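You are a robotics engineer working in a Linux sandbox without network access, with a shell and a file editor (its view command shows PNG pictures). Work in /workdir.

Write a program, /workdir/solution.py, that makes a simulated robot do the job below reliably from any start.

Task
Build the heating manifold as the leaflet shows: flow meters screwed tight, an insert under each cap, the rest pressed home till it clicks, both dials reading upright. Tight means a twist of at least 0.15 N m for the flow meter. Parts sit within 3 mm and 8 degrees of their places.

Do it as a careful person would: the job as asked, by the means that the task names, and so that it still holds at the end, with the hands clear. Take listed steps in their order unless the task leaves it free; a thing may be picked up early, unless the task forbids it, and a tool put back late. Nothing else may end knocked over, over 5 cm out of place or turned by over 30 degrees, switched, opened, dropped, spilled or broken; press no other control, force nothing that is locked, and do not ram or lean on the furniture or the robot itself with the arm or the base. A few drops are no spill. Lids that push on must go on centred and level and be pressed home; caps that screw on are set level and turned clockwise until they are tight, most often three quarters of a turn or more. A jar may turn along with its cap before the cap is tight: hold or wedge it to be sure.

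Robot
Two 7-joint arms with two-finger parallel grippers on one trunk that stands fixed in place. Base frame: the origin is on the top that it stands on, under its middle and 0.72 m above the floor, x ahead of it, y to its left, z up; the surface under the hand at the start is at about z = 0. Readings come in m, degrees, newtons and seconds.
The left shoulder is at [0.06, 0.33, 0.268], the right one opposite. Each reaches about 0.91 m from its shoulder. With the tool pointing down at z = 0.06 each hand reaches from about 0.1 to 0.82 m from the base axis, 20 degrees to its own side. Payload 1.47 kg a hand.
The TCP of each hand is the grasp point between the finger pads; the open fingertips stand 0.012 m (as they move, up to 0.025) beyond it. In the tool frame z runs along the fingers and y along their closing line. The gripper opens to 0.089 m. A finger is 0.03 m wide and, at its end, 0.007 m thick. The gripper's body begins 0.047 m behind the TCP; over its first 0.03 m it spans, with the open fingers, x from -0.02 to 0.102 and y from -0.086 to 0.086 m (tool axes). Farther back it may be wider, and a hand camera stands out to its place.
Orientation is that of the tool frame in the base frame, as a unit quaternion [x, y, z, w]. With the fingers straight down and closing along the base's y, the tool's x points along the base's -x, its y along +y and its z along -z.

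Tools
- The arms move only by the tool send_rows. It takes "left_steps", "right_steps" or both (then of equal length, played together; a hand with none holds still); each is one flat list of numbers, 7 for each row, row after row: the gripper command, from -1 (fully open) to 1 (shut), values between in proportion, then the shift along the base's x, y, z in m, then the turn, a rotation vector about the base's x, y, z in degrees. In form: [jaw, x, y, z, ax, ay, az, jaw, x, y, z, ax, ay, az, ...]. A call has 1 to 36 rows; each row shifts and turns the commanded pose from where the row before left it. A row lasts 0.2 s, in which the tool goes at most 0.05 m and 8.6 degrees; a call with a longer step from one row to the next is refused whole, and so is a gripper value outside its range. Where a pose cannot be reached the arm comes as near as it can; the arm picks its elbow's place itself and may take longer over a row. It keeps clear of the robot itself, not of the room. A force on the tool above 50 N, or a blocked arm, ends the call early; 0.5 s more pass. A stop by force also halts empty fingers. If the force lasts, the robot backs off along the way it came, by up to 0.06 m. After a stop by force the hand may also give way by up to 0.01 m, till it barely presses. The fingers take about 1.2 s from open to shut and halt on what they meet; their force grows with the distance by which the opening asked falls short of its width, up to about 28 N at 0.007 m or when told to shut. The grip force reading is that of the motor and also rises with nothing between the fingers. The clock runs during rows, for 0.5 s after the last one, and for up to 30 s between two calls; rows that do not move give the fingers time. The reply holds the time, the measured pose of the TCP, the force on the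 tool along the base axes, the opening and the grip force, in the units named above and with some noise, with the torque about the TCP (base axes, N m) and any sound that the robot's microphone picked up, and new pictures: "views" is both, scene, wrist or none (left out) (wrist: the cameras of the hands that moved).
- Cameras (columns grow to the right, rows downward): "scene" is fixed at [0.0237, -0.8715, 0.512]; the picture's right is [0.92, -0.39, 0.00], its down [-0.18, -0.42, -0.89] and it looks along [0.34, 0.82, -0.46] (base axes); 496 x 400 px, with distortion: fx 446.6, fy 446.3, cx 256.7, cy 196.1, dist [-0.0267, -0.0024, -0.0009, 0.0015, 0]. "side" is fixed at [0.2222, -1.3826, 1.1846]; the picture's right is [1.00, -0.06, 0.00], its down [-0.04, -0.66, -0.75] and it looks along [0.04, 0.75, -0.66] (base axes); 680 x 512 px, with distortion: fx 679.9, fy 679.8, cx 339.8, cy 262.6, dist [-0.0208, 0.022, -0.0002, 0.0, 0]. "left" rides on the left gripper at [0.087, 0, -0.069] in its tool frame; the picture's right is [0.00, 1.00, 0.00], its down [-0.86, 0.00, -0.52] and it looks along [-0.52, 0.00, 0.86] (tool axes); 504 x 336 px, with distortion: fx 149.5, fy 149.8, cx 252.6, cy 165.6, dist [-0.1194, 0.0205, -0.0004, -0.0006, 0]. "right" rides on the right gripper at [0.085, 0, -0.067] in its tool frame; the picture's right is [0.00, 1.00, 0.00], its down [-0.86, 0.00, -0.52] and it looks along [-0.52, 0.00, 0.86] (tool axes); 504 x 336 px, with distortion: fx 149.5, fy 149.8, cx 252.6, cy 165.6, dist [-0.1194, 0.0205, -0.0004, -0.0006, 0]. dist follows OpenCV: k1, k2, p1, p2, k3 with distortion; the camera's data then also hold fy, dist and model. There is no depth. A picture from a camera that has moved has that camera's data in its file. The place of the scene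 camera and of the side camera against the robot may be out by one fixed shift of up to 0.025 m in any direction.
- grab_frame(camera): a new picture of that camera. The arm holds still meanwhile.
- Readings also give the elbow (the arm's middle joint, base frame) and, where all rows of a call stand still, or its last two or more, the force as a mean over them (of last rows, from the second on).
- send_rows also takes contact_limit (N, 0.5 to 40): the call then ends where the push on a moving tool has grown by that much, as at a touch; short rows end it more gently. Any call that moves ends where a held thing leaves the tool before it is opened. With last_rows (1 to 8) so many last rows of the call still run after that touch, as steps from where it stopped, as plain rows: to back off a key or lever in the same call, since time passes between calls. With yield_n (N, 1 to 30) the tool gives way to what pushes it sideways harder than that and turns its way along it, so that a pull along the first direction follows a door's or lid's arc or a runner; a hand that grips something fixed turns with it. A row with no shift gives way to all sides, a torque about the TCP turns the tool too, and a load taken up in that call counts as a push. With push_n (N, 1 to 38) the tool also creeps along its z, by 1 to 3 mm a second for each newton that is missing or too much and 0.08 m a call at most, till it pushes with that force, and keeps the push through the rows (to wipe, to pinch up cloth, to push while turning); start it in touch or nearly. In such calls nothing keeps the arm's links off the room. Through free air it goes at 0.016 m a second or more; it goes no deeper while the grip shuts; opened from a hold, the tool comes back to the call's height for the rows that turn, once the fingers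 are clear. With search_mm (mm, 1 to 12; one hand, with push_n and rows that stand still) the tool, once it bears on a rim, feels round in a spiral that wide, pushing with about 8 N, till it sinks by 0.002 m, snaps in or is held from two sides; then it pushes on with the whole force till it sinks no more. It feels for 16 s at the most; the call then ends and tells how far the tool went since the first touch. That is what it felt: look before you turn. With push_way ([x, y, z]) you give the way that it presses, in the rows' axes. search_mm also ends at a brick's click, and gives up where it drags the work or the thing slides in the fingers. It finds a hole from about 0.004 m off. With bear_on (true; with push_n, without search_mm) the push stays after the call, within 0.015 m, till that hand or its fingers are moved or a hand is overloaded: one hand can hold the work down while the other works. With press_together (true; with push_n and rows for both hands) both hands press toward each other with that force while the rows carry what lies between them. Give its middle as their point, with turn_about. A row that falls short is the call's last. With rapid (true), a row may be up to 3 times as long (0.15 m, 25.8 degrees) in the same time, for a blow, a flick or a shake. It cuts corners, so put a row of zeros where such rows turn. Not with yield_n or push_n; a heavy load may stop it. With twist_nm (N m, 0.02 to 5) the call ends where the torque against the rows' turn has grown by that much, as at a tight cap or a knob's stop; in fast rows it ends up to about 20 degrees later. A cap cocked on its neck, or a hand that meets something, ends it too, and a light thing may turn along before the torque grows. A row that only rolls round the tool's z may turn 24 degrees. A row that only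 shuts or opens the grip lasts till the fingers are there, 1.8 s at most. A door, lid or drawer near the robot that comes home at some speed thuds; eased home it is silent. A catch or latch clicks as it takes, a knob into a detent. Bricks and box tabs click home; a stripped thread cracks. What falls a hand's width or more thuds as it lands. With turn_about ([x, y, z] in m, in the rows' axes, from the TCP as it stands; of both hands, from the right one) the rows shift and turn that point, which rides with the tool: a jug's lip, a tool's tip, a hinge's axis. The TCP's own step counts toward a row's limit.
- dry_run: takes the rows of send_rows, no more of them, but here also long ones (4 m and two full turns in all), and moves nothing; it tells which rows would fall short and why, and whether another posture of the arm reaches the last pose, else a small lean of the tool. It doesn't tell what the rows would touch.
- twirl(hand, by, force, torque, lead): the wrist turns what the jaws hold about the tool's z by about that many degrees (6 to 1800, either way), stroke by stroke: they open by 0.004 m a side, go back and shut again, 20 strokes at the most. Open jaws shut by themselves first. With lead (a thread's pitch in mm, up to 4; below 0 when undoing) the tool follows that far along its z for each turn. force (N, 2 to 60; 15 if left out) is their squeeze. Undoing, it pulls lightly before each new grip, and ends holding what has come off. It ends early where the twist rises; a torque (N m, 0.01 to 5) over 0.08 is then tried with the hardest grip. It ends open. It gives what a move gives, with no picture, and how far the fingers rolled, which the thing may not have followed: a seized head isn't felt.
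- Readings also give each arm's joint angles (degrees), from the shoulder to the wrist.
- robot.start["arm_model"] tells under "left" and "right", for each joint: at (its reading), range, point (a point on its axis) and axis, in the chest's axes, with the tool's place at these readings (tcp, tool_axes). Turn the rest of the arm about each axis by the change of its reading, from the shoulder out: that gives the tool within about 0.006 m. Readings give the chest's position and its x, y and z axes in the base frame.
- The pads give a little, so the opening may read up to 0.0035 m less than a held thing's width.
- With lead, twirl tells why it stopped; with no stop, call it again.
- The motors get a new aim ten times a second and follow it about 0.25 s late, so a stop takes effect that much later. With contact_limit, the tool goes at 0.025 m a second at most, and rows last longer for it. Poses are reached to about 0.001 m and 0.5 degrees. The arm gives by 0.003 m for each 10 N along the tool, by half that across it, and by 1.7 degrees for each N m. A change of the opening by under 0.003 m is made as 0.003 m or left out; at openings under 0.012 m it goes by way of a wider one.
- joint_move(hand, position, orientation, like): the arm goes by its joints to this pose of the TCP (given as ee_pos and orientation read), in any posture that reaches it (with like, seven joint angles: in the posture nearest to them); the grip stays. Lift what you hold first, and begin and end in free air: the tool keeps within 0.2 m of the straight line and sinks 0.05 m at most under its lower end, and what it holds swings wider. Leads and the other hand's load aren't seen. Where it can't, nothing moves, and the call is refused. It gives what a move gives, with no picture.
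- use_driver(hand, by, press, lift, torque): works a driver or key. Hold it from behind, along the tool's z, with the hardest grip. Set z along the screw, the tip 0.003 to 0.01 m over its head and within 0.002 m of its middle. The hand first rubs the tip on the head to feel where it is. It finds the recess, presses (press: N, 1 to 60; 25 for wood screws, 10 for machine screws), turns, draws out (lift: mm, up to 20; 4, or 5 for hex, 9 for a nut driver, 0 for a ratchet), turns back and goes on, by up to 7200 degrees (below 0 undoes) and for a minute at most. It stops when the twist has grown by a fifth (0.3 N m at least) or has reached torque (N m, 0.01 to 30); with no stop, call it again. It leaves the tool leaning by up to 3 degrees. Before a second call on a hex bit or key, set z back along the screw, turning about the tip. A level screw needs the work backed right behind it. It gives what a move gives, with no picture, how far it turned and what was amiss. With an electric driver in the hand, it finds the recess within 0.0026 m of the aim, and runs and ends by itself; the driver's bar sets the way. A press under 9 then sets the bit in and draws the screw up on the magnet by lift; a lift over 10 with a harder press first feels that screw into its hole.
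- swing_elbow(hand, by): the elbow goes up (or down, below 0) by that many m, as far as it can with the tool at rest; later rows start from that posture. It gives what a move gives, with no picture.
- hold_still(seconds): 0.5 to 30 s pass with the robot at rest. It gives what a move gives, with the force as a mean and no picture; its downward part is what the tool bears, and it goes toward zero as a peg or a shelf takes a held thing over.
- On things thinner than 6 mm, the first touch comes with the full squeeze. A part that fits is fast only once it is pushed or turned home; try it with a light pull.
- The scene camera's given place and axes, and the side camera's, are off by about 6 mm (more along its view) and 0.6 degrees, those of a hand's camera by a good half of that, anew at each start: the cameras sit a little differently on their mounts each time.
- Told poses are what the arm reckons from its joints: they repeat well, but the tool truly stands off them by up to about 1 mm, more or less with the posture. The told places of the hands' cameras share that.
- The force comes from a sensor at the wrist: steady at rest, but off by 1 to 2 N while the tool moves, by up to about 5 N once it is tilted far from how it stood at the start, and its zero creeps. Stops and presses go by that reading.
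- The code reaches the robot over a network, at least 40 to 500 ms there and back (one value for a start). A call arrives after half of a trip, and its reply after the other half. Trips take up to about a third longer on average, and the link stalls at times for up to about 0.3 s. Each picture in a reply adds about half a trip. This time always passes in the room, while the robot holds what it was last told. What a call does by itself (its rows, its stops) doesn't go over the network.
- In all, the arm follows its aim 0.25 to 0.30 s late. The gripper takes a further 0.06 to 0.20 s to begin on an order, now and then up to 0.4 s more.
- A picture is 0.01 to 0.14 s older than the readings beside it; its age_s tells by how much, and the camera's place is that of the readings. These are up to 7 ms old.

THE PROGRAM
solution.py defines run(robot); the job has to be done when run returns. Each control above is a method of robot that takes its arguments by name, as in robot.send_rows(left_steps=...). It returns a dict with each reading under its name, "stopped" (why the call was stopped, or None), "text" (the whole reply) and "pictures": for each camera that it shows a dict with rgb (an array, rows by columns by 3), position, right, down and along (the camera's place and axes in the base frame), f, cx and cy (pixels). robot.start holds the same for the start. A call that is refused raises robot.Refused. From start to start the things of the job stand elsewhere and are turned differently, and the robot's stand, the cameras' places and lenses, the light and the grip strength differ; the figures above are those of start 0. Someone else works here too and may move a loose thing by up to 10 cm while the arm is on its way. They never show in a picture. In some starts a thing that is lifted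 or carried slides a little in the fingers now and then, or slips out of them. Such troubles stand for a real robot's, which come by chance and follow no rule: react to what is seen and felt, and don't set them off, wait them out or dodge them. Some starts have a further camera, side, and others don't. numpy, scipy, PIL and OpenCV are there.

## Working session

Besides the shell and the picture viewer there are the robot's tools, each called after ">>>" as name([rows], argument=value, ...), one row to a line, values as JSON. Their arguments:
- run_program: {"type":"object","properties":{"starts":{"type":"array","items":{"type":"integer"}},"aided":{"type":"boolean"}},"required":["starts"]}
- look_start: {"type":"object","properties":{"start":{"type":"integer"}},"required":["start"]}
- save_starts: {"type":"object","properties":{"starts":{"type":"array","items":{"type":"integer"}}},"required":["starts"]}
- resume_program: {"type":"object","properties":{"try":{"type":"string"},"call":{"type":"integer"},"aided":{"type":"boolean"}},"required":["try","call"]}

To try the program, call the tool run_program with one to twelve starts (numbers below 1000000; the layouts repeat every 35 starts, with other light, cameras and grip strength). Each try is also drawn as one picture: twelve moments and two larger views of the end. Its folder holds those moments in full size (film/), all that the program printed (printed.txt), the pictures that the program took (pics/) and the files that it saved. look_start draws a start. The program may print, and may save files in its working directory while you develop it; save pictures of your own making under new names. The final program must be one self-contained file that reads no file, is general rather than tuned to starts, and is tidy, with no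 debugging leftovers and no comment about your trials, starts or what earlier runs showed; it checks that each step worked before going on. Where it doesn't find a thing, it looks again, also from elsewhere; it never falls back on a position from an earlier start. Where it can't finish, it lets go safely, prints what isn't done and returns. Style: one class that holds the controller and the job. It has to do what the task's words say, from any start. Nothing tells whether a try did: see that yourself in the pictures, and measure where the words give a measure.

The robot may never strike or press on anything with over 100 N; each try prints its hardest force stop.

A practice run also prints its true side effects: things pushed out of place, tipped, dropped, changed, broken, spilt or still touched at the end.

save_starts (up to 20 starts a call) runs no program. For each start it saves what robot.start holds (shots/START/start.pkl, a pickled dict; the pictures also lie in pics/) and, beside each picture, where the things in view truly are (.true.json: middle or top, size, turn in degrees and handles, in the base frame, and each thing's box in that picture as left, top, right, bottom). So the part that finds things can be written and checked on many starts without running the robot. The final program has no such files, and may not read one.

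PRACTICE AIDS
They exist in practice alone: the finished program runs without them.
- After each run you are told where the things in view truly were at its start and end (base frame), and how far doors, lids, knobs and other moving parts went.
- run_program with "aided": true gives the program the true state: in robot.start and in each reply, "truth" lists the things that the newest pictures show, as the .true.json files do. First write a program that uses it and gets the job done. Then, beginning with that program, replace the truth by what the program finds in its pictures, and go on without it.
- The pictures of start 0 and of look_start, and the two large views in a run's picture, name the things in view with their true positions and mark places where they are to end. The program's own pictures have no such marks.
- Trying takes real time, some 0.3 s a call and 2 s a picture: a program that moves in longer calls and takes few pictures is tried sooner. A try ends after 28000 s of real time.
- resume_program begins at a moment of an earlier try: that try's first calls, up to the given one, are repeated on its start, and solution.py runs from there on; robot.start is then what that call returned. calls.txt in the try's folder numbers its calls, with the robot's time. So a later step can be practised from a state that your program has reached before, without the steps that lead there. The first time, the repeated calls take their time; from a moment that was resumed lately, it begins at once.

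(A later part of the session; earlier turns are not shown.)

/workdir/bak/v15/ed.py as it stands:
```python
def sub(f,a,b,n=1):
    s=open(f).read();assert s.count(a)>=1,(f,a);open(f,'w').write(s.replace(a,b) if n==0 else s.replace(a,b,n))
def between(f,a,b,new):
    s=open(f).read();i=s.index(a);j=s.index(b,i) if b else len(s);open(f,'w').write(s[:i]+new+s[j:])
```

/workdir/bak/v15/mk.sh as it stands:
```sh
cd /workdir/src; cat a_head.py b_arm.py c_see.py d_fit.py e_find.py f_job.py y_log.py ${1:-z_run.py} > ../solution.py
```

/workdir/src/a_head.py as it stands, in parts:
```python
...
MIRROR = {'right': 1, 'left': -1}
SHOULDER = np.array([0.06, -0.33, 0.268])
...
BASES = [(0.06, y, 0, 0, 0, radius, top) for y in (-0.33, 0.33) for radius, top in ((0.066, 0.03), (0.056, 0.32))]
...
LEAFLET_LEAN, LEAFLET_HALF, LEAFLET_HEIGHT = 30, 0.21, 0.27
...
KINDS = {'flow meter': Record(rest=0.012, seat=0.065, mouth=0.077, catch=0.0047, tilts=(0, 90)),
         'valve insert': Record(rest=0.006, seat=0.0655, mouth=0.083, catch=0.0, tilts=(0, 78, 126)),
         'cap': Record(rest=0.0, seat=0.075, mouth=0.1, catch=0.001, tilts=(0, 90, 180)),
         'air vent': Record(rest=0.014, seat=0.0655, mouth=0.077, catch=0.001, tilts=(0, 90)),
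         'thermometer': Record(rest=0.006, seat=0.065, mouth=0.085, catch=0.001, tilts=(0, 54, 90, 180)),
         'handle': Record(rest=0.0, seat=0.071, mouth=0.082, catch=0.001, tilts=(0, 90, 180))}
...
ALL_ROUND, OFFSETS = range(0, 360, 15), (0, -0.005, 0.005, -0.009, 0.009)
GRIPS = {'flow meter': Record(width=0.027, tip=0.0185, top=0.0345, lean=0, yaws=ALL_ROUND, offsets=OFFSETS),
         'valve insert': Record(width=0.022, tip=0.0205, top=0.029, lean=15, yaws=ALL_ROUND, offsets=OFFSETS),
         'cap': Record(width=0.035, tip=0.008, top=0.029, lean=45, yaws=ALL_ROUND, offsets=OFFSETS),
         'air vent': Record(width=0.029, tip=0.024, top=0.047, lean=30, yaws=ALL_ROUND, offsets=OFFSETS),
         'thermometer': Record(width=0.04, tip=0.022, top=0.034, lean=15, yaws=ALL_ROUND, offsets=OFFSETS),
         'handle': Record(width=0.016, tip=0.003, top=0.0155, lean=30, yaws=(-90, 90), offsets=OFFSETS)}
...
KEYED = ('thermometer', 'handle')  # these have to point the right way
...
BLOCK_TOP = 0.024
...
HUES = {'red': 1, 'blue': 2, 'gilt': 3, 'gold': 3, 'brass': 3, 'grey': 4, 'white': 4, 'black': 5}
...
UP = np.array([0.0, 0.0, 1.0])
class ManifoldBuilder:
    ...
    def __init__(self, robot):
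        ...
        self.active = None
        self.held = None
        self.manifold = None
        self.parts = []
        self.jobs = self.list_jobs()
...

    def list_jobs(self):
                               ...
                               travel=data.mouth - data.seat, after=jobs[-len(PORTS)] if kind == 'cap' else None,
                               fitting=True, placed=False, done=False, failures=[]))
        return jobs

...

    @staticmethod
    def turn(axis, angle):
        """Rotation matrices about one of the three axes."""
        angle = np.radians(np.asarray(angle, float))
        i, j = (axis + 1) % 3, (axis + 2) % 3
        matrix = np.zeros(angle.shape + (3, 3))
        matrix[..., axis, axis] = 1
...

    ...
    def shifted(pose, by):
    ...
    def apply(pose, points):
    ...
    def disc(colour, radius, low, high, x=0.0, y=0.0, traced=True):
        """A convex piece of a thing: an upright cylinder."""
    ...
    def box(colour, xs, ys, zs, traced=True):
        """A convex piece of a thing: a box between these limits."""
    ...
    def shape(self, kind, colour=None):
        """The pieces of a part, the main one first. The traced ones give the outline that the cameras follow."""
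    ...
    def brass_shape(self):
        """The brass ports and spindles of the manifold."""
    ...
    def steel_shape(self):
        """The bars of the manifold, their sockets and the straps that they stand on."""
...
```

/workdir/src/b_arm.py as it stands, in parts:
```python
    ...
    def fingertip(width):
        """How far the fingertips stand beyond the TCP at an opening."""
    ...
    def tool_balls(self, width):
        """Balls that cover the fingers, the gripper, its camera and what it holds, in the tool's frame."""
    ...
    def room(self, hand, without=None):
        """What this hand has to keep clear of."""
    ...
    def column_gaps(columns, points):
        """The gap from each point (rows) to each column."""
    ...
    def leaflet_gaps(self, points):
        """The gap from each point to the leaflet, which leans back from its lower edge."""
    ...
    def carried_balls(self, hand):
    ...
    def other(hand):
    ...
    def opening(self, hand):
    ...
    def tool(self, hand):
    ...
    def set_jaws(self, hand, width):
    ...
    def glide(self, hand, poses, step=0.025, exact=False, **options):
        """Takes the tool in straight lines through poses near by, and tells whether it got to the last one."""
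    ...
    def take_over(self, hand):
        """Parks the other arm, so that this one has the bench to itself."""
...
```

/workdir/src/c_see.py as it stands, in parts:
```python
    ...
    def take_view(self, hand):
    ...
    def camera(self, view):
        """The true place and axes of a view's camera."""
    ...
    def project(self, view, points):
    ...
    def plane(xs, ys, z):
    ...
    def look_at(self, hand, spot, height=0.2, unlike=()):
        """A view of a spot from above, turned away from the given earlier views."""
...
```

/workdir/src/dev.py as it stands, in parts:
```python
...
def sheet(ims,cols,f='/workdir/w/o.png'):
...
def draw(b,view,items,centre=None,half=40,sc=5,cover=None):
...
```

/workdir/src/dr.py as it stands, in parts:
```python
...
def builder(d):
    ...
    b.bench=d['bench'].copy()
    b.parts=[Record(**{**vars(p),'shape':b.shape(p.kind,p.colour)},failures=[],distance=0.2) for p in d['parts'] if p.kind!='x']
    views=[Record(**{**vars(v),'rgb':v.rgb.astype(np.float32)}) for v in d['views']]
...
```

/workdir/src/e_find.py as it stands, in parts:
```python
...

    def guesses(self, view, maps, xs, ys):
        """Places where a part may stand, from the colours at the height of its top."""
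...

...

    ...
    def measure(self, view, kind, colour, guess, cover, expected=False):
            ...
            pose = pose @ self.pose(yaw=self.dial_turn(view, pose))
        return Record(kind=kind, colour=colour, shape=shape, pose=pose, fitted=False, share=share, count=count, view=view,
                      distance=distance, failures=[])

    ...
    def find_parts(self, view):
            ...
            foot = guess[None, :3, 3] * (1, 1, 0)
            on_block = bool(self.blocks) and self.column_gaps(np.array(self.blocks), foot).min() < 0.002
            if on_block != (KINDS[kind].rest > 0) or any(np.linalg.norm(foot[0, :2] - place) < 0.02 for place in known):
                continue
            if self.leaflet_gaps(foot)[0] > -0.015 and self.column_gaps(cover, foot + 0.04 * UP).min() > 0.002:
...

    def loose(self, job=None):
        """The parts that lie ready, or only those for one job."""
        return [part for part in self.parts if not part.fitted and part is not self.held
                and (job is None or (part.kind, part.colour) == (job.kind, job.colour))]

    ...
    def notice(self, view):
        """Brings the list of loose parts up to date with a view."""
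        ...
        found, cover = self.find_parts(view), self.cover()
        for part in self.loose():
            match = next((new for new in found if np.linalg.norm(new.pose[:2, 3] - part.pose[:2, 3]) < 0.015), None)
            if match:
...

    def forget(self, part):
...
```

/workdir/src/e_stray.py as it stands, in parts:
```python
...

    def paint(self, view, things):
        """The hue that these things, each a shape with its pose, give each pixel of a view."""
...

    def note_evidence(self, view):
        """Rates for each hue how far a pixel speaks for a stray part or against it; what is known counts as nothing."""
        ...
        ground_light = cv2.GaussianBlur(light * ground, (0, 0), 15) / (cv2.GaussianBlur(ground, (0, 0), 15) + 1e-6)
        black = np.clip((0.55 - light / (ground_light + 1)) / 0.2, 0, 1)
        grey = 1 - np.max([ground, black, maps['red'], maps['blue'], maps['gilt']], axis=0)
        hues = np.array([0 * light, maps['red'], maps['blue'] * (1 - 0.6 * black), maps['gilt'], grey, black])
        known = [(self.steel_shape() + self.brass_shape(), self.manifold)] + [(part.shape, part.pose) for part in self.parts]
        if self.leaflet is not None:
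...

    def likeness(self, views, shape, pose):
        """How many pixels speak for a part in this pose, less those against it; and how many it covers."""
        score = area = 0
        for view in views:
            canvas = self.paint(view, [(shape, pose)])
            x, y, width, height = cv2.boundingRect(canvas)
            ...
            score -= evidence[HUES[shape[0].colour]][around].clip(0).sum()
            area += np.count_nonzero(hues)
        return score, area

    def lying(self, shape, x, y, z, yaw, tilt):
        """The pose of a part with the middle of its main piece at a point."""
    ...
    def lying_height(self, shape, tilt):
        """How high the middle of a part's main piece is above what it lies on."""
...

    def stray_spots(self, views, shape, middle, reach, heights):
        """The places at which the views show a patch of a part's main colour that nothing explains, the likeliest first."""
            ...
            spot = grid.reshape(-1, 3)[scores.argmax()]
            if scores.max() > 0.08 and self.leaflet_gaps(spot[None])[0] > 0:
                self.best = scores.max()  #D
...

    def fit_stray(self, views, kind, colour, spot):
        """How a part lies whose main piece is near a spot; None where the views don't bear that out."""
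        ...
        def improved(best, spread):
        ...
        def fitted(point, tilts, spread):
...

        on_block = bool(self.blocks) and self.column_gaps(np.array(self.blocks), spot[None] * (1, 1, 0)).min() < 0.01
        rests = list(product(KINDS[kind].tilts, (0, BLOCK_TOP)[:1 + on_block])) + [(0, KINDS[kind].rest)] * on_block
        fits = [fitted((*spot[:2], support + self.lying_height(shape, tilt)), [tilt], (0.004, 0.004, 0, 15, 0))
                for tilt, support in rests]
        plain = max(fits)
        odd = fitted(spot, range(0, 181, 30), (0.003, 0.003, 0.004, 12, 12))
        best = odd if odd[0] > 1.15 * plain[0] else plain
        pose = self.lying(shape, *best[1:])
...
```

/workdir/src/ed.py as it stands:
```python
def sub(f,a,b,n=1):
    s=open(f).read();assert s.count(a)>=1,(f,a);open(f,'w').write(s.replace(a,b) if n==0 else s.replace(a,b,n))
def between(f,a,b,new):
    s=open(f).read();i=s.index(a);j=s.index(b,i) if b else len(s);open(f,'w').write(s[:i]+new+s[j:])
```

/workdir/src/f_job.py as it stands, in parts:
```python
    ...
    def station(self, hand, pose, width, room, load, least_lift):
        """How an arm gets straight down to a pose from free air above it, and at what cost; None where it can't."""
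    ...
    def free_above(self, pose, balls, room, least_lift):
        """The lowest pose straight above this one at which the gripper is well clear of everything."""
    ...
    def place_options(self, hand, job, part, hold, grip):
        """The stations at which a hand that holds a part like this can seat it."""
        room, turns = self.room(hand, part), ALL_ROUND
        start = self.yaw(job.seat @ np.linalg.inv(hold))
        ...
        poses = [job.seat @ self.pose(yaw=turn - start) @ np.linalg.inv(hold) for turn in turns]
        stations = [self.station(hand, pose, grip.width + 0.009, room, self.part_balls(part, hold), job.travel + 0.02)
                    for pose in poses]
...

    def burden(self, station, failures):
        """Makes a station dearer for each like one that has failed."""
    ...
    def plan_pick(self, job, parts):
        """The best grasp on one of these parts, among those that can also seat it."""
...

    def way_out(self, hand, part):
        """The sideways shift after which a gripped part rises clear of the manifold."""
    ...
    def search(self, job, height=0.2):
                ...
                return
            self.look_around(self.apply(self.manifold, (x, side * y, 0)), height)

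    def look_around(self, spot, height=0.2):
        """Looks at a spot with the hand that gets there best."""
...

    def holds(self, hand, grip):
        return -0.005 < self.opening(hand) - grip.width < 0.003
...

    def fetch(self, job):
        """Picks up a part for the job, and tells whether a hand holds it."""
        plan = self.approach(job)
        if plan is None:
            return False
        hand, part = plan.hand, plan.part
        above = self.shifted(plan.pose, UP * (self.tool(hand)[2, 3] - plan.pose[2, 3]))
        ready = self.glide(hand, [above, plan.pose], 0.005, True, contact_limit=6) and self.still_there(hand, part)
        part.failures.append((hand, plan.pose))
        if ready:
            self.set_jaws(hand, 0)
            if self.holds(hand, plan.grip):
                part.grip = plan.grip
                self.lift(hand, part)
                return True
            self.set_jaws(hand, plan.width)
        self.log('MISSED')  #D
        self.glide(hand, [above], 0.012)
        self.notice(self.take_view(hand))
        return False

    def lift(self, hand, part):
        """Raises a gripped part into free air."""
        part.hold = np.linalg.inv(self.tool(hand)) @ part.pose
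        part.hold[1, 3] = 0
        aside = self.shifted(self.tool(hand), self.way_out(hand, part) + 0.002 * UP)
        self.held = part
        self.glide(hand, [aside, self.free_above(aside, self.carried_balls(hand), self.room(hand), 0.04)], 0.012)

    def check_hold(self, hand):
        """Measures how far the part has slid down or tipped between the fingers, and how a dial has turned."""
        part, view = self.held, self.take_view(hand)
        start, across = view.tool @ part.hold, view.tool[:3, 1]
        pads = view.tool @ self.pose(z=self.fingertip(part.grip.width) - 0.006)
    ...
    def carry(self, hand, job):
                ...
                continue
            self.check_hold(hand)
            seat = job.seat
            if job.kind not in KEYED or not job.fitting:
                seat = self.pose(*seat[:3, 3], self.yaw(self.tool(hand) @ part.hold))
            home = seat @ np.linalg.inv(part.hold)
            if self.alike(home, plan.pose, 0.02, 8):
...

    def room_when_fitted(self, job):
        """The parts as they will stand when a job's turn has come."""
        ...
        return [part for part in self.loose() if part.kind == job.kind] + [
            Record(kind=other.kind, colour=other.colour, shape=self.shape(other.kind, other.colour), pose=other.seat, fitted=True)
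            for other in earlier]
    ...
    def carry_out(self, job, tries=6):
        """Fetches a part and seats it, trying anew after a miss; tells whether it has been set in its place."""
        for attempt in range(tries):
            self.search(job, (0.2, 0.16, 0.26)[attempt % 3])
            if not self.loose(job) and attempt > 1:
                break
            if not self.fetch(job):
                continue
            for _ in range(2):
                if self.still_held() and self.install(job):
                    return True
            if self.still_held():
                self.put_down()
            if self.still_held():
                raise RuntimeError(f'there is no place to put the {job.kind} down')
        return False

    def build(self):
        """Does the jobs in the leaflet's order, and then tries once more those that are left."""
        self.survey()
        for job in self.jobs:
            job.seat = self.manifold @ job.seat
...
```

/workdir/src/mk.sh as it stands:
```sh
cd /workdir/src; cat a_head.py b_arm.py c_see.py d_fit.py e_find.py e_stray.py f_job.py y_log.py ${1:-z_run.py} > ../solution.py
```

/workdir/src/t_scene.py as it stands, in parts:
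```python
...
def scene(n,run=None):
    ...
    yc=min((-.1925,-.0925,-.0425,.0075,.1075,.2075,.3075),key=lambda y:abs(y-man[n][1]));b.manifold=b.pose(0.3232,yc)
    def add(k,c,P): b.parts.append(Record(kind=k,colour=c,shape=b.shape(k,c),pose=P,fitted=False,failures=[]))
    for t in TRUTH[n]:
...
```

```bash
cd /workdir/src; python - <<'EOF'
from ed import *
f='e_stray.py'
sub(f,"""        on_block = bool(self.blocks) and self.column_gaps(np.array(self.blocks), spot[None] * (1, 1, 0)).min() < 0.01
        rests = list(product(KINDS[kind].tilts, (0, BLOCK_TOP)[:1 + on_block])) + [(0, KINDS[kind].rest)] * on_block
""","""        rests = [(tilt, 0) for tilt in KINDS[kind].tilts]
        if self.on_block(spot, 0.01):
            rests += [(tilt, BLOCK_TOP) for tilt in KINDS[kind].tilts] + [(0, KINDS[kind].rest)]
""")
f='e_find.py'
sub(f,"""            on_block = bool(self.blocks) and self.column_gaps(np.array(self.blocks), foot).min() < 0.002
            if on_block != (KINDS[kind].rest > 0) or any(np.linalg.norm(foot[0, :2] - place) < 0.02 for place in known):
""","""            if self.on_block(foot[0], 0.002) != (KINDS[kind].rest > 0) \\
                    or any(np.linalg.norm(foot[0, :2] - place) < 0.02 for place in known):
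""")
sub(f,"    def guesses(",'''    def on_block(self, point, within):
        return bool(self.blocks) and self.column_gaps(np.array(self.blocks), point[None] * (1, 1, 0)).min() < within

    def guesses(''')
EOF
sh mk.sh; python t_st.py
```

```text
0 handl *0.5|*0.6 0.1 0.1 :: tilt 90/90 err [ 0 -1  0] sh 0.87 odd 1.00 2nd 0.68 1s
1 therm *0.7|*0.7 :: tilt 180/180 err [2 0 0] sh 0.72 odd 1.00 2nd 0.19 1s
2 air v *0.7 0.1 0.1|*0.8 0.1 :: tilt 90/90 err [ 0  2 -1] sh 0.63 odd 1.02 2nd 0.23 1s
3 air v *0.7 0.3|*0.7 0.4 0.2 :: tilt 90/90 err [ 1 -1 -1] sh 0.58 odd 1.02 2nd 0.07 1s
6 valve *0.2|0.7 0.5 0.5 :: tilt 78/78 err [ 0  1 -1] sh 0.56 odd 1.00 2nd 0.77 1s
7 valve 0.7 *0.3 0.3|0.8 0.4 *0.4 :: tilt 78/78 err [ 2 -2 -1] sh 0.77 odd 0.89 2nd 0.86 1s
8 valve 0.7 *0.5 0.1|0.7 *0.5 0.2 :: tilt 78/78 err [ 1 -2 -1] sh 0.71 odd 1.02 2nd 0.80 1s
9 flow  *0.5 0.1|*0.5 :: tilt 90/90 err [ 0  1 -1] sh 0.44 odd 1.00 2nd -0.24 1s
10 flow  *0.6|*0.6 :: tilt 64/67 err [0 1 0] sh 0.45 odd 1.21 2nd 0.11 2s
11 flow  *0.5|*0.5 0.1 :: tilt 90/91 err [0 1 1] sh 0.57 odd 0.99 2nd 0.17 1s
12 handl *0.4|*0.5 0.1 :: tilt 180/180 err [ 2  0 -1] sh 0.39 odd 0.84 2nd 0.87 2s
13 therm *0.7|*0.6 :: tilt 180/180 err [-1  1  0] sh 0.36 odd 1.03 2nd 0.29 1s
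14 air v *0.7 0.4 0.3|*0.8 0.1 :: tilt 90/90 err [ 0  0 -1] sh 0.58 odd 1.03 2nd 0.18 1s
15 air v 0.7 *0.6 0.3|0.8 *0.7 0.3 :: tilt 90/90 err [1 2 0] sh 0.49 odd 1.02 2nd 0.01 1s
16 cap 0.6 *0.5 0.4|*0.5 0.4 0.1 :: tilt 180/180 err [ 1  0 -1] sh 0.86 odd 1.02 2nd 0.62 1s
17 cap *0.8 0.6|*0.8 0.7 0.6 :: tilt 0/0 err [0 0 0] sh 0.84 odd 1.02 2nd 0.88 1s
18 cap *0.6 0.5 0.1|*0.6 0.5 :: tilt 90/90 err [0 0 0] sh 0.65 odd 1.01 2nd 0.87 1s
19 valve *0.5|*0.4 0.1 :: tilt 78/78 err [ 0 -1 -1] sh 0.70 odd 0.88 2nd 0.72 2s
20 valve *0.5|*0.5 :: tilt 78/59 err [ 1 -1  1] sh 0.44 odd 0.89 2nd 0.88 2s
21 valve *0.4|0.6 *0.4 0.1 :: tilt 78/78 err [ 0  0 -1] sh 0.70 odd 1.02 2nd 0.70 1s
22 flow  *0.8|*0.8 :: tilt -2/0 err [ 0 -1 -4] sh 0.36 odd -13.77 2nd 4.72 1s
23 flow  |*0.4 :: tilt 90/90 err [ 0  1 -1] sh 0.58 odd 0.98 2nd 0.19 1s
24 flow  *0.5|*0.5 :: tilt 90/90 err [ 1 -1 -1] sh 0.46 odd 1.06 2nd 0.45 2s
25 handl *0.5|*0.6 0.1 :: tilt 90/90 err [ 2 -1  0] sh 0.58 odd 1.08 2nd 0.74 2s
26 therm *0.5|*0.4 :: tilt 54/54 err [ 1 -1  1] sh 0.50 odd 1.04 2nd 0.32 1s
27 air v *0.7 0.1 0.1|0.7 *0.6 0.1 :: tilt 90/90 err [ 1 -1 -1] sh 0.66 odd 1.00 2nd 0.16 1s
28 air v 0.7 *0.4|0.8 *0.5 0.3 :: tilt 90/90 err [-2 -1  0] sh 0.36 odd 1.00 2nd 0.24 1s
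29 cap 0.5 *0.4|*0.4 0.1 0.1 :: tilt 180/180 err [ 1 -1 -1] sh 0.79 odd 0.99 2nd 0.62 1s
30 cap 0.5 *0.3 0.3|0.5 0.3 *0.3 :: tilt 180/180 err [-39 -46  -1] sh 0.61 odd 1.01 2nd 0.60 1s
31 cap *0.8 0.2|*0.8 0.5 0.1 :: tilt 90/90 err [0 0 0] sh 0.91 odd 1.00 2nd 0.85 1s
32 cap *0.7 0.4 0.4|*0.7 0.4 :: tilt 0/180 err [-2 -1  0] sh 0.56 odd 1.04 2nd 1.00 1s
33 valve *0.4|*0.5 :: tilt 78/79 err [ 1 -1  0] sh 0.40 odd 0.98 2nd 0.77 1s
34 valve *0.2|0.4 *0.3 0.2 :: tilt 78/78 err [-1  0 -1] sh 0.66 odd 0.96 2nd 0.82 1s
35 valve | :: tilt 126/126 err [1 1 0] sh 0.20 odd 1.11 2nd 0.93 2s
36 flow  *0.4|*0.4 :: tilt 90/90 err [ 1  0 -1] sh 0.37 odd 1.02 2nd -0.15 1s
37 flow  *0.5|*0.5 :: tilt 90/90 err [ 1  0 -1] sh 0.58 odd 1.01 2nd -0.36 1s
38 flow  *0.4 0.2 0.2|*0.4 0.2 0.1 :: tilt 90/90 err [ 0 -1 -1] sh 0.40 odd 1.06 2nd 0.15 2s
39 handl *0.5|*0.5 :: tilt 0/0 err [ 1 -1  0] sh 0.83 odd 0.99 2nd 0.73 1s
40 therm | :: tilt 0/0 err [1 1 0] sh 0.85 odd 1.00 2nd 0.54 1s
41 air v *0.7 0.1 0.1|*0.8 :: tilt 90/90 err [ 2  0 -1] sh 0.60 odd 1.04 2nd 0.32 1s
42 air v 0.1 0.1|0.4 *0.3 0.1 :: tilt 90/90 err [ 3  0 -1] sh 0.52 odd 1.01 2nd -0.20 1s
43 cap *0.9 0.7 0.1|*0.8 0.5 :: tilt 90/90 err [1 1 0] sh 0.90 odd 1.03 2nd 0.98 2s
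44 cap *0.9 0.7|*0.9 0.1 0.1 :: tilt 0/0 err [0 1 0] sh 0.80 odd 1.00 2nd 0.91 1s
45 cap 0.7 0.1|*0.6 :: tilt 180/180 err [-1  0 -1] sh 0.37 odd 0.99 2nd 0.72 1s
46 valve *0.4|0.6 *0.4 :: tilt 78/78 err [ 1  1 -1] sh 0.34 odd 0.90 2nd 0.91 1s
47 valve 0.9 0.4 0.1|*0.4 :: tilt 0/0 err [ 1  1 -1] sh 0.62 odd 0.99 2nd 0.81 3s
48 valve *0.4|*0.4 :: tilt 0/0 err [ 0  1 -1] sh 0.71 odd 0.85 2nd 0.49 2s
49 flow  |*0.5 :: tilt 90/91 err [2 0 1] sh 0.29 odd 1.06 2nd -1.27 1s
50 flow  *0.5|*0.5 :: tilt 90/90 err [-1  1 -1] sh 0.61 odd 1.04 2nd -0.39 1s
51 flow  *0.5|*0.5 :: tilt 90/90 err [ 0  0 -1] sh 0.51 odd 1.06 2nd 0.23 2s
```

```bash
cd /workdir/src; python - <<'EOF'
from ed import *
f='e_stray.py'
sub(f,"black = np.clip((0.55 - light / (ground_light + 1)) / 0.2, 0, 1)","black = np.clip((0.6 - light / (ground_light + 1)) / 0.2, 0, 1)")
sub(f,"(1 - 0.6 * black)","(1 - 0.7 * black)")
sub(f,"scores.max() > 0.08","scores.max() > 0.06")
sub(f,"odd = fitted(spot, range(0, 181, 30), (0.003, 0.003, 0.004, 12, 12))","""spread = (0.003, 0.003, 0.004, 12, 12)
        odd = max(improved(plain, spread), fitted(spot, range(0, 181, 30), spread))""")
EOF
sh mk.sh; python t_st.py 32 43 17 18 44 16 45 40 20 | cut -d: -f3; cat > t_fp.py <<'EOF'
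from t_st import *
for i in (6,7,8,21,34,46,47,3,14,27,42,2,43,45,31,38):
    d,b,views,t=prep(i);c=np.array(t['centre']);sh=b.shape(d['kind'],d['colour'])
    for v in views[:2]:
        for p in b.stray_spots([v],sh,v.tool[:3,3],0.25,[0.02]):
            if np.linalg.norm(p[:2]-c[:2])>0.025 and len(ims)<50:
                ims.append(draw(b,v,[],p,half=24,sc=2.5));cv2.putText(ims[-1],f'{i} {b.best:.2f}',(2,12),0,.45,(255,255,0),1)
sheet(ims,10)
EOF
python t_fp.py
```

```text
 tilt 180/180 err [-1 -1 -1] sh 0.60 odd 1.02 2nd 0.72 1s
 tilt 90/90 err [1 1 0] sh 0.88 odd 1.02 2nd 0.98 2s
 tilt 0/0 err [0 0 0] sh 0.80 odd 1.01 2nd 0.89 1s
 tilt 90/90 err [0 0 0] sh 0.64 odd 1.01 2nd 0.85 1s
 tilt 0/0 err [1 1 0] sh 0.76 odd 1.00 2nd 0.91 1s
 tilt 180/180 err [ 1  0 -1] sh 0.84 odd 1.00 2nd 0.49 1s
 tilt 180/180 err [ 0  0 -1] sh 0.34 odd 1.00 2nd 0.58 1s
 tilt 0/0 err [1 1 0] sh 0.85 odd 1.00 2nd 0.54 1s
 tilt 78/59 err [ 1 -1  1] sh 0.44 odd 1.07 2nd 0.88 3s
```

View /workdir/w/o.png

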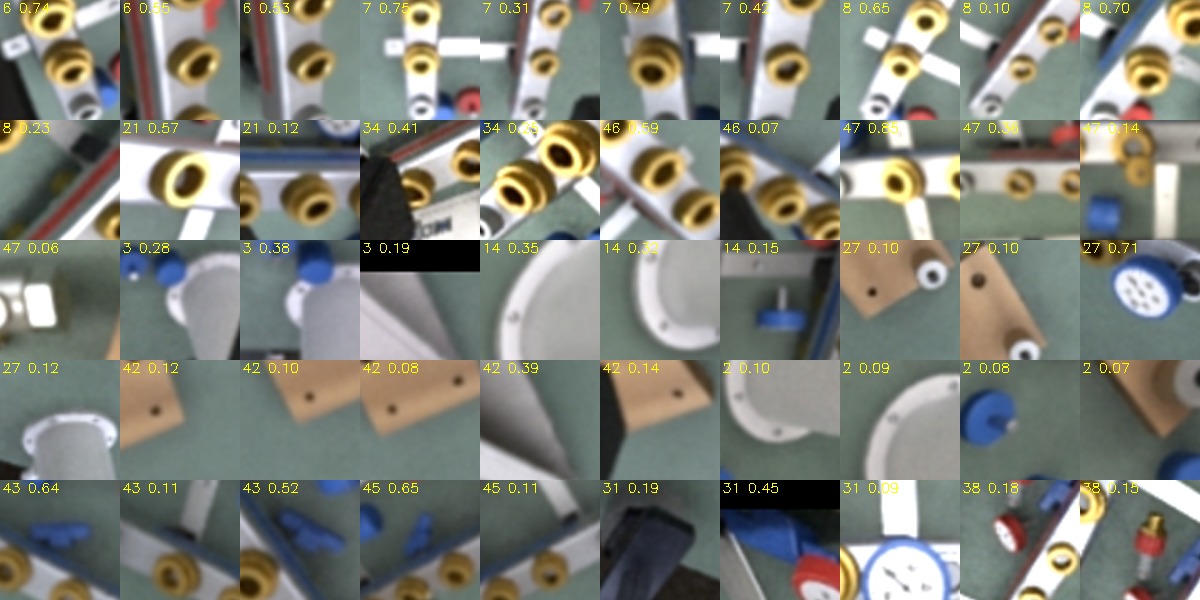

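```bash
cd /workdir/src; python - <<'EOF'
from ed import *
f='e_stray.py'
between(f,"    def paint(","    def note_evidence",'''    def paint(self, view, pieces):
        """The hue that these pieces, each with its pose, give each pixel of a view."""
        canvas, origin = np.zeros_like(view.free), self.camera(view)[0]
        placed = [(HUES[piece.colour], self.apply(pose, piece.points)) for piece, pose in pieces]
        for hue, points in sorted(placed, key=lambda piece: -np.linalg.norm(piece[1].mean(0) - origin)):
            cv2.fillConvexPoly(canvas, cv2.convexHull(self.project(view, points).round().astype(np.int32)), hue)
        return canvas

    def known_pieces(self):
        """All that is known to stand on the bench, piece by piece, with the poses."""
        things = [(part.shape, part.pose) for part in self.parts] + [(self.steel_shape() + self.brass_shape(), self.manifold)]
        things += [([self.disc('grey', radius + 0.008, 0, min(top, 0.1), x, y)], np.eye(4)) for x, y, *_, radius, top in BASES]
        if self.leaflet is not None:
            sheet = self.box('white', (0, 0.01), np.linspace(-LEAFLET_HALF, LEAFLET_HALF, 9), np.linspace(0, LEAFLET_HEIGHT, 7))
            things.append(([sheet], self.leaflet @ self.pose(pitch=LEAFLET_LEAN)))
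        return [(piece, pose) for shape, pose in things for piece in shape]

''')
between(f,"        known = [(self.steel","    def likeness",'''        known = self.known_pieces()
        view.open = view.free * (self.paint(view, known) == 0)
        view.evidence = (hues - (1 - hues) * np.maximum(ground, 0.5 * view.open)) * view.free
        for hue in range(1, len(hues)):
            alike = self.paint(view, [(piece, pose) for piece, pose in known if HUES[piece.colour] == hue or hue >= HUES['grey']])
            view.evidence[hue] = np.minimum(view.evidence[hue], cv2.dilate(alike, np.ones((7, 7), np.uint8)) == 0)
        view.evidence[0] = 0

''')
sub(f,"canvas = self.paint(view, [(shape, pose)])","canvas = self.paint(view, [(piece, pose) for piece in shape])")
sub(f,"area += np.count_nonzero(hues)","area += np.where(view.open[window], 1, 0.3)[hues > 0].sum()")
sub(f,"and how many it covers.","and how many could.")
sub(f,"""        if self.on_block(spot, 0.01):""","""        if spot[2] > KINDS[kind].seat:
            rests += [(0, KINDS[kind].seat + KINDS[kind].catch)]
        elif self.on_block(spot, 0.01):""")
between(f,"        best = odd if odd","",'''        score, *middle, yaw, tilt = odd if odd[0] > 1.15 * plain[0] else plain
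        tilt = (tilt + 180) % 360 - 180
        pose = self.lying(shape, *middle, yaw + 180 * (tilt < 0), abs(tilt))
        share = score / max(self.likeness(views, shape, pose)[1], 1)
        self.log('stray', kind, np.array(plain[1:4]), np.array(plain[4:]), round(float(plain[0])), np.array(odd[1:4]), np.array(odd[4:]), round(float(odd[0])), float(share))  #D
        self.info = (plain, odd, sorted(fits), share)  #D
        if share < 0.3:
            return None
        return Record(kind=kind, colour=colour, shape=shape, pose=pose, tilt=abs(tilt), fitted=False, astray=True, distance=1)

    def examine(self, kind, colour, spot, views):
        """Looks at a spot from close by and from two sides; gives the fallen part that lies there, if any."""
        close = []
        for height in (0.125, 0.125, 0.17, 0.17, 0.21, 0.21):
            if len(close) < 2:
                close += filter(None, [self.view_of(spot, height, close)])
        for view in close:
            self.note_evidence(view)
        views = views + close
        for middle in self.stray_spots(views, self.shape(kind, colour), spot, 0.06, np.arange(0.01, 0.11, 0.008)):
            return self.fit_stray(views, kind, colour, middle) if len(views) > 1 else None
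        return None

    def find_stray(self, kind, colour, spot):
        """Looks for a fallen part, from a spot on outwards."""
        places = self.plane((0.2, 0.42), np.arange(-0.7, min(self.left_edge, 0.8), 0.2), 0).reshape(-1, 3)
        views, examined = [], []
        for place in [spot, spot, *sorted(places, key=lambda place: np.linalg.norm(place - spot))]:
            view = self.view_of(place, 0.2, views[-1:])
            if view is None:
                continue
            views.append(view)
            self.note_evidence(view)
            for patch in self.stray_spots([view], self.shape(kind, colour), view.tool[:3, 3], 0.25, [0.02]):
                if self.best < (0.2 if len(views) < 4 else 0.06) or sum(np.linalg.norm(patch - old) < 0.04 for old in examined):
                    continue
                self.log('patch', patch, float(self.best))  #D
                examined.append(patch)
                part = self.examine(kind, colour, patch, [view])
                if part:
                    return part
        return None

''')
sub(f,"""            if scores.max() > 0.06 and self.leaflet_gaps(spot[None])[0] > 0:
                self.best = scores.max()  #D
""","""            if scores.max() > least and self.leaflet_gaps(spot[None])[0] > 0:
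                self.best = scores.max()  #D
""")
sub(f,"middle, reach, heights):","middle, reach, heights, least=0.06):")
sub(f,"""            for patch in self.stray_spots([view], self.shape(kind, colour), view.tool[:3, 3], 0.25, [0.02]):
                if self.best < (0.2 if len(views) < 4 else 0.06) or sum(np.linalg.norm(patch - old) < 0.04 for old in examined):
""","""            least = 0.06 if len(views) == 2 else 0.18
            for patch in self.stray_spots([view], self.shape(kind, colour), view.tool[:3, 3], 0.25, [0.02], least):
                if any(np.linalg.norm(patch - old) < 0.04 for old in examined):
""")

f='e_find.py'
sub(f,"""pose=pose, fitted=False, share=share, count=count, view=view,
                      distance=distance, failures=[])""","""pose=pose, tilt=0, fitted=False, astray=False, share=share,
                      count=count, view=view, distance=distance, failures=[])""")
sub(f,"if not part.fitted and part is not self.held\n","if not (part.fitted or part.astray or part is self.held)\n")
sub(f,"        for part in self.loose():\n            match =","""        for stray in (part for part in self.parts if part.astray):
            found = [new for new in found if np.linalg.norm(new.pose[:2, 3] - stray.pose[:2, 3]) > 0.04]
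        for part in self.loose():
            match =""")
f='a_head.py'
sub(f,"        self.held = None\n","        self.held = None\n        self.fallen = None\n")
sub(f,"""                               fitting=True, placed=False,""","""                               tilt=0, turns=(0,) if kind in KEYED else None, fitting=True, placed=False,""")
sub(f,"""    @staticmethod
    def difference(""","""    @staticmethod
    def pitch(pose):
        return np.degrees(np.arctan2(-pose[2, 0], pose[2, 2]))

    @staticmethod
    def difference(""")

f='f_job.py'
between(f,"        room, turns = self.room(hand, part), ALL_ROUND","        stations = [self.station",'''        room, turns = self.room(hand, part), job.turns or np.array(ALL_ROUND) - self.yaw(job.seat @ np.linalg.inv(hold))
        poses = [job.seat @ self.pose(yaw=turn, pitch=job.tilt) @ np.linalg.inv(hold) for turn in turns]
''')
sub(f,"    def way_out(",'''    def rescue_grasps(self, part, job):
        """The ways to hold a fallen part that keep the gripper off the bench, both here and at a job's tilt."""
        height = self.lying_height(part.shape, part.tilt)
        now, then = self.lying(part.shape, 0, 0, height, 0, part.tilt), self.pose(z=job.seat[2, 3], pitch=job.tilt)
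        points = self.apply(now, np.concatenate([piece.points for piece in part.shape]))
        tilting, grasps = abs(job.tilt - part.tilt) > 1, []
        for yaw in (0, 180) if tilting or self.stands_round(part) else ALL_ROUND:
            across = points @ self.turn(2, yaw)[:, 1]
            grip = Record(width=np.ptp(across))
            closed = grip.width if yaw % 180 == 0 else GRIPS[part.kind].width
            balls, skew = self.tool_balls(closed), abs((yaw + 90) % 180 - 90)
            for lean, offset, depth in product(range(-75, 76, 15), OFFSETS, (0.008, 0.004, 0.001)):
                hold = self.pose(offset, -across.min() - grip.width / 2, self.fingertip(closed) - depth) \\
                    @ np.linalg.inv(self.pose(0, 0, height, yaw, 180 + lean)) @ now
                tools = [pose @ np.linalg.inv(hold) for pose in (now, then)]
                gaps = np.array([(self.apply(tool, balls[:, :3])[:, 2] - balls[:, 3]).min() for tool in tools])
                if gaps.min() > 0.0008:
                    price = 150 * sum(1 + tool[2, 2] for tool in tools) + 3000 * abs(offset) - 7000 * depth \\
                        + 8000 * np.maximum(0.004 - gaps, 0).sum() + min(skew, 45)
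                    grasps.append(Record(grip=grip, hold=hold, price=price, style=(yaw, lean, offset, depth)))
        return sorted(grasps, key=lambda grasp: grasp.price)

    @staticmethod
    def stands_round(part):
        """Whether a part looks the same from all sides."""
        return part.tilt % 180 == 0 and part.kind != 'handle'

    def plan_rescue(self, part, jobs):
        """The best grasp on a fallen part with which one of these like jobs can lay it down."""
        middle, plans = self.apply(part.pose, part.shape[0].points.mean(0)), []
        headings = range(0, 360, 30) if self.stands_round(part) else [self.yaw(part.pose)]
        rooms = {hand: self.room(hand, part) for hand in MIRROR}
        for grasp, hand in product(self.rescue_grasps(part, jobs[0]), MIRROR):
            if len(plans) >= 8:
                break
            poses = [self.lying(part.shape, *middle, yaw, part.tilt) @ np.linalg.inv(grasp.hold) for yaw in headings]
            picks = [self.station(hand, pose, grasp.grip.width + 0.01, rooms[hand], np.zeros((0, 4)), 0.055) for pose in poses]
            pick = min((self.burden(pick, part.failures) for pick in picks if pick), key=lambda pick: pick.cost, default=None)
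            for job in jobs if pick else []:
                places = self.place_options(hand, job, part, grasp.hold, grasp.grip)
                if places:
                    pick.cost += grasp.price + min(place.cost for place in places)
                    plans.append(Record(**vars(pick), **vars(grasp), part=part, job=job))
                    break
        return min(plans, key=lambda plan: plan.cost, default=None)

    def way_out(''')
between(f,"    def look_around(","    def holds(",'''    def view_of(self, spot, height, unlike=()):
        """A view of a spot by the hand that gets there best."""
        def awkward(hand):
            reach = np.linalg.norm(spot[:2] - SHOULDER[:2] * (1, MIRROR[hand]))
            return max(reach - 0.6, 0.2 - reach, 0) + 0.02 * (hand != self.active)

        return next(filter(None, (self.look_at(hand, spot, height, unlike) for hand in sorted(MIRROR, key=awkward))), None)

''')
sub(f,"""            self.look_around(self.apply(self.manifold, (x, side * y, 0)), height)
""","""            view = self.view_of(self.apply(self.manifold, (x, side * y, 0)), height)
            if view:
                self.notice(view)
""")
between(f,"    def fetch(","    def check_hold(",'''    def fetch(self, job):
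        """Picks up a part for the job, and tells whether a hand holds it."""
        plan = self.approach(job)
        if plan and not self.take(plan):
            self.notice(self.take_view(plan.hand))
        return self.held is not None

    def take(self, plan):
        """Goes down from above a part, grips it and raises it into free air; tells whether that worked."""
        hand, part = plan.hand, plan.part
        above = self.shifted(plan.pose, UP * (self.tool(hand)[2, 3] - plan.pose[2, 3]))
        ready = self.glide(hand, [above, plan.pose], 0.005, True, contact_limit=6) and (part.astray or self.still_there(hand, part))
        part.failures.append((hand, plan.pose))
        if ready:
            self.set_jaws(hand, 0)
            part.grip = Record(width=max(self.opening(hand) + 0.001, 0.008)) if part.astray else plan.grip
            if self.holds(hand, part.grip):
                part.hold = plan.hold if part.astray else np.linalg.inv(self.tool(hand)) @ part.pose
                self.lift(hand, part)
                return True
            self.set_jaws(hand, plan.width)
        self.log('MISSED')  #D
        self.glide(hand, [above], 0.012)
        return False

    def lift(self, hand, part):
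        """Raises a gripped part into free air."""
        part.hold[1, 3] *= part.astray
        aside = self.shifted(self.tool(hand), self.way_out(hand, part) + 0.002 * UP)
        self.held = part
        self.glide(hand, [aside, self.free_above(aside, self.carried_balls(hand), self.room(hand), 0.04)], 0.012)

''')
sub(f,"""            self.check_hold(hand)
            seat = job.seat
            if job.kind not in KEYED or not job.fitting:
                seat = self.pose(*seat[:3, 3], self.yaw(self.tool(hand) @ part.hold))
""","""            if not part.astray:
                self.check_hold(hand)
            seat = job.seat
            if job.kind not in KEYED or not job.fitting:
                seat = self.pose(*seat[:3, 3], self.yaw(self.tool(hand) @ part.hold), job.tilt)
""")
between(f,"    @staticmethod\n    def laying_job","    def room_when_fitted",'''    def laying_job(self, part, pose):
        """A job that only sets a part down in about this pose, on the bench or in the hole of its block."""
        rest = KINDS[part.kind].rest
        travel = BLOCK_TOP - rest if rest and not part.astray and abs(pose[2, 3] - rest) < 0.001 else 0
        return Record(kind=part.kind, colour=part.colour, seat=self.pose(*pose[:3, 3], self.yaw(pose)), tilt=self.pitch(pose),
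                      turns=(0, -30, 30) if part.kind == 'handle' and not part.astray else None, travel=travel,
                      catch=0 if travel else -0.005, failures=[], fitting=False, done=False)

    def free_spots(self, part, tilt=0):
        """Jobs that lay a part on a free piece of the bench, the handiest first."""
        spots = self.plane(np.arange(-0.1, 0.09, 0.02), np.arange(-0.5, 0.5, 0.02), 0).reshape(-1, 3)
        spots = self.apply(self.manifold, spots)
        gaps = self.column_gaps(np.r_[self.room(self.active, part).columns, BASES], spots).min(1)
        gaps = np.min([gaps, self.leaflet_gaps(spots), self.left_edge - spots[:, 1] - 0.05], axis=0)
        merit = np.minimum(gaps, 0.1 if part.astray else 0.07) - 0.1 * np.linalg.norm(spots - part.pose[:3, 3], axis=1)
        # A fallen part may drop the last bit, unless it is to stand on its stem.
        height = self.lying_height(part.shape, tilt) + 0.004 * (part.astray and (tilt > 0 or not KINDS[part.kind].rest))
        for _ in range(3):
            spot = spots[merit.argmax()]
            merit[np.linalg.norm(spots - spot, axis=1) < 0.1] = -1
            yield self.laying_job(part, self.lying(part.shape, *spot[:2], height, 0, tilt))

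    def put_down(self):
        """Sets the held part back where it was taken, or else on a free spot."""
        part = self.held
        self.log('PUT DOWN', part.kind)  #D
        for job in [self.laying_job(part, part.pose), *self.free_spots(part, part.tilt)]:
            if not self.still_held() or self.install(job):
                return
        if self.still_held():
            raise RuntimeError(f'there is no place to put the {part.kind} down')

    def still_held(self):
        """Whether a part is in the hand; where one has slipped out, the spot below the hand is noted."""
        if self.held and not self.holds(self.active, self.held.grip):
            self.log('LOST', self.held.kind)  #D
            self.take_view(self.active)  #D
            self.log('TRUTH', [(t['name'], t['centre'], t['tilt']) for t in self.truth or [] if self.held.kind in t['name']])  #D
            self.forget(self.held)
            self.held, self.fallen = None, self.tool(self.active)[:3, 3] * (1, 1, 0)
        return self.held is not None

    def rescue(self, part):
        """Lays a fallen part on a free spot, as upright as one grip allows; tells whether there was a grip to try."""
        nearer = {tilt for tilt in (*KINDS[part.kind].tilts, part.tilt - 45) if 0 <= tilt < part.tilt - 5}
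        plans = (self.plan_rescue(part, list(self.free_spots(part, tilt))) for tilt in [*sorted(nearer), part.tilt])
        plan = next(filter(None, plans), None)
        if plan is None:
            self.log('NO RESCUE')  #D
            return False
        self.log('RESCUE', plan.hand, round(part.tilt), round(plan.job.tilt), plan.style, round(plan.cost), plan.job.seat[:3, 3], plan.joints)  #D
        self.take_over(plan.hand)
        self.set_jaws(plan.hand, plan.width)
        if not self.travel(plan.hand, plan.joints, plan.hover):
            part.failures.append((plan.hand, plan.pose))
        elif self.take(plan) and self.still_held() and not self.install(plan.job):
            self.put_down()
        return True

    def recover(self, job):
        """Finds a job's part that has fallen, and stands it up where it can be taken."""
        failures = []
        for _ in range(8):
            spot, self.fallen = job.seat[:3, 3] * (1, 1, 0) if self.fallen is None else self.fallen, None
            part = self.find_stray(job.kind, job.colour, spot)
            if part is None:
                self.log('NOT FOUND')  #D
                return
            self.check(part, 'FOUND')  #D
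            self.parts.append(part)
            part.failures = failures
            if part.tilt == 0 and self.plan_pick(job, [part]):
                part.astray, part.failures = False, []
                return
            if not self.rescue(part):
                return
            self.forget(part)
            if self.fallen is None:
                self.fallen = part.pose[:3, 3] * (1, 1, 0)

''')
between(f,"        for attempt in range(tries):","    def build(",'''        for attempt in range(tries):
            if self.fallen is not None:
                self.recover(job)
            self.search(job, (0.2, 0.16, 0.26)[attempt % 3])
            if not self.loose(job) and attempt > 0:
                self.recover(job)
                if not self.loose(job):
                    break
            if not self.fetch(job):
                continue
            for _ in range(2):
                if self.still_held() and self.install(job):
                    return True
            if self.still_held():
                self.put_down()
        self.fallen = None
        return False

''')
sub(f,"pose=other.seat, fitted=True)","pose=other.seat, fitted=True)")
sub('t_scene.py',"fitted=False,failures=[]","fitted=False,astray=False,tilt=0,failures=[]")
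sub('dr.py',"failures=[],distance=0.2","failures=[],astray=False,tilt=0,distance=0.2")
EOF
sh mk.sh; python t_st.py | awk '{print $1,$2,$0}' | sed -E 's/^([0-9]+ [a-z]+) .*:: /\1 /; s/ odd.*//' | paste - - | cut -c1-150
```

```text
0 handl tilt 90/90 err [ 0 -1  0] sh 0.87	1 therm tilt 180/180 err [2 0 0] sh 0.73
2 air tilt 90/90 err [ 1  2 -1] sh 0.64	3 air tilt 90/90 err [ 1 -1 -1] sh 0.60
6 valve tilt 78/78 err [ 0  1 -1] sh 0.66	7 valve tilt 78/78 err [ 2 -2 -1] sh 0.78
8 valve tilt 78/78 err [ 1 -2 -1] sh 0.73	9 flow tilt 90/90 err [ 1  0 -1] sh 0.65
10 flow tilt 70/67 err [0 1 0] sh 0.55	11 flow tilt 90/91 err [0 1 1] sh 0.62
12 handl tilt 180/180 err [ 2  0 -1] sh 0.43	13 therm tilt 180/180 err [-1  1  0] sh 0.57
14 air tilt 90/90 err [ 0  0 -1] sh 0.59	15 air tilt 90/90 err [0 2 0] sh 0.61
16 cap tilt 180/180 err [ 1  0 -1] sh 0.84	17 cap tilt 0/0 err [0 0 0] sh 0.81
18 cap tilt 90/90 err [0 0 0] sh 0.73	19 valve tilt 78/78 err [ 0 -1 -1] sh 0.71
20 valve tilt 78/59 err [ 1 -1  1] sh 0.46	21 valve tilt 78/78 err [ 0  0 -1] sh 0.71
22 flow tilt 2/0 err [-1 -1 -3] sh 1.00	23 flow tilt 90/90 err [ 0  1 -1] sh 0.56
24 flow tilt 90/90 err [ 1  0 -1] sh 0.49	25 handl tilt 90/90 err [4 0 0] sh 0.62
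26 therm tilt 54/54 err [ 1 -1  1] sh 0.55	27 air tilt 90/90 err [ 0 -1 -1] sh 0.69
28 air tilt 90/90 err [-1 -2  0] sh 0.43	29 cap tilt 180/180 err [ 1 -1 -1] sh 0.72
30 cap tilt 180/180 err [-39 -46  -1] sh 0.67	31 cap tilt 90/90 err [0 0 0] sh 0.89
32 cap tilt 180/180 err [-1 -1 -1] sh 0.63	33 valve tilt 78/79 err [ 0 -1  0] sh 0.40
34 valve tilt 78/78 err [ 0  0 -1] sh 0.74	35 valve tilt 23/126 err [-3  1 -1] sh 0.53
36 flow tilt 90/90 err [ 1  0 -1] sh 0.46	37 flow tilt 90/90 err [ 0  0 -1] sh 0.59
38 flow tilt 90/90 err [ 0  0 -1] sh 0.44	39 handl tilt 0/0 err [ 1 -1  0] sh 0.83
40 therm tilt 0/0 err [1 1 0] sh 0.88	41 air tilt 90/90 err [ 2  0 -1] sh 0.62
42 air tilt 90/90 err [ 3  1 -1] sh 0.53	43 cap tilt 90/90 err [1 1 0] sh 0.89
44 cap tilt 0/0 err [1 1 0] sh 0.81	45 cap tilt 180/180 err [ 0  0 -1] sh 0.52
46 valve tilt 78/78 err [ 1  0 -1] sh 0.58	47 valve tilt 0/0 err [ 1  1 -1] sh 0.64
48 valve tilt 0/0 err [ 0  1 -1] sh 0.73	49 flow tilt 90/91 err [1 0 1] sh 0.38
50 flow tilt 90/90 err [-1  1 -1] sh 0.62	51 flow tilt 90/90 err [ 0  0 -1] sh 0.53
```

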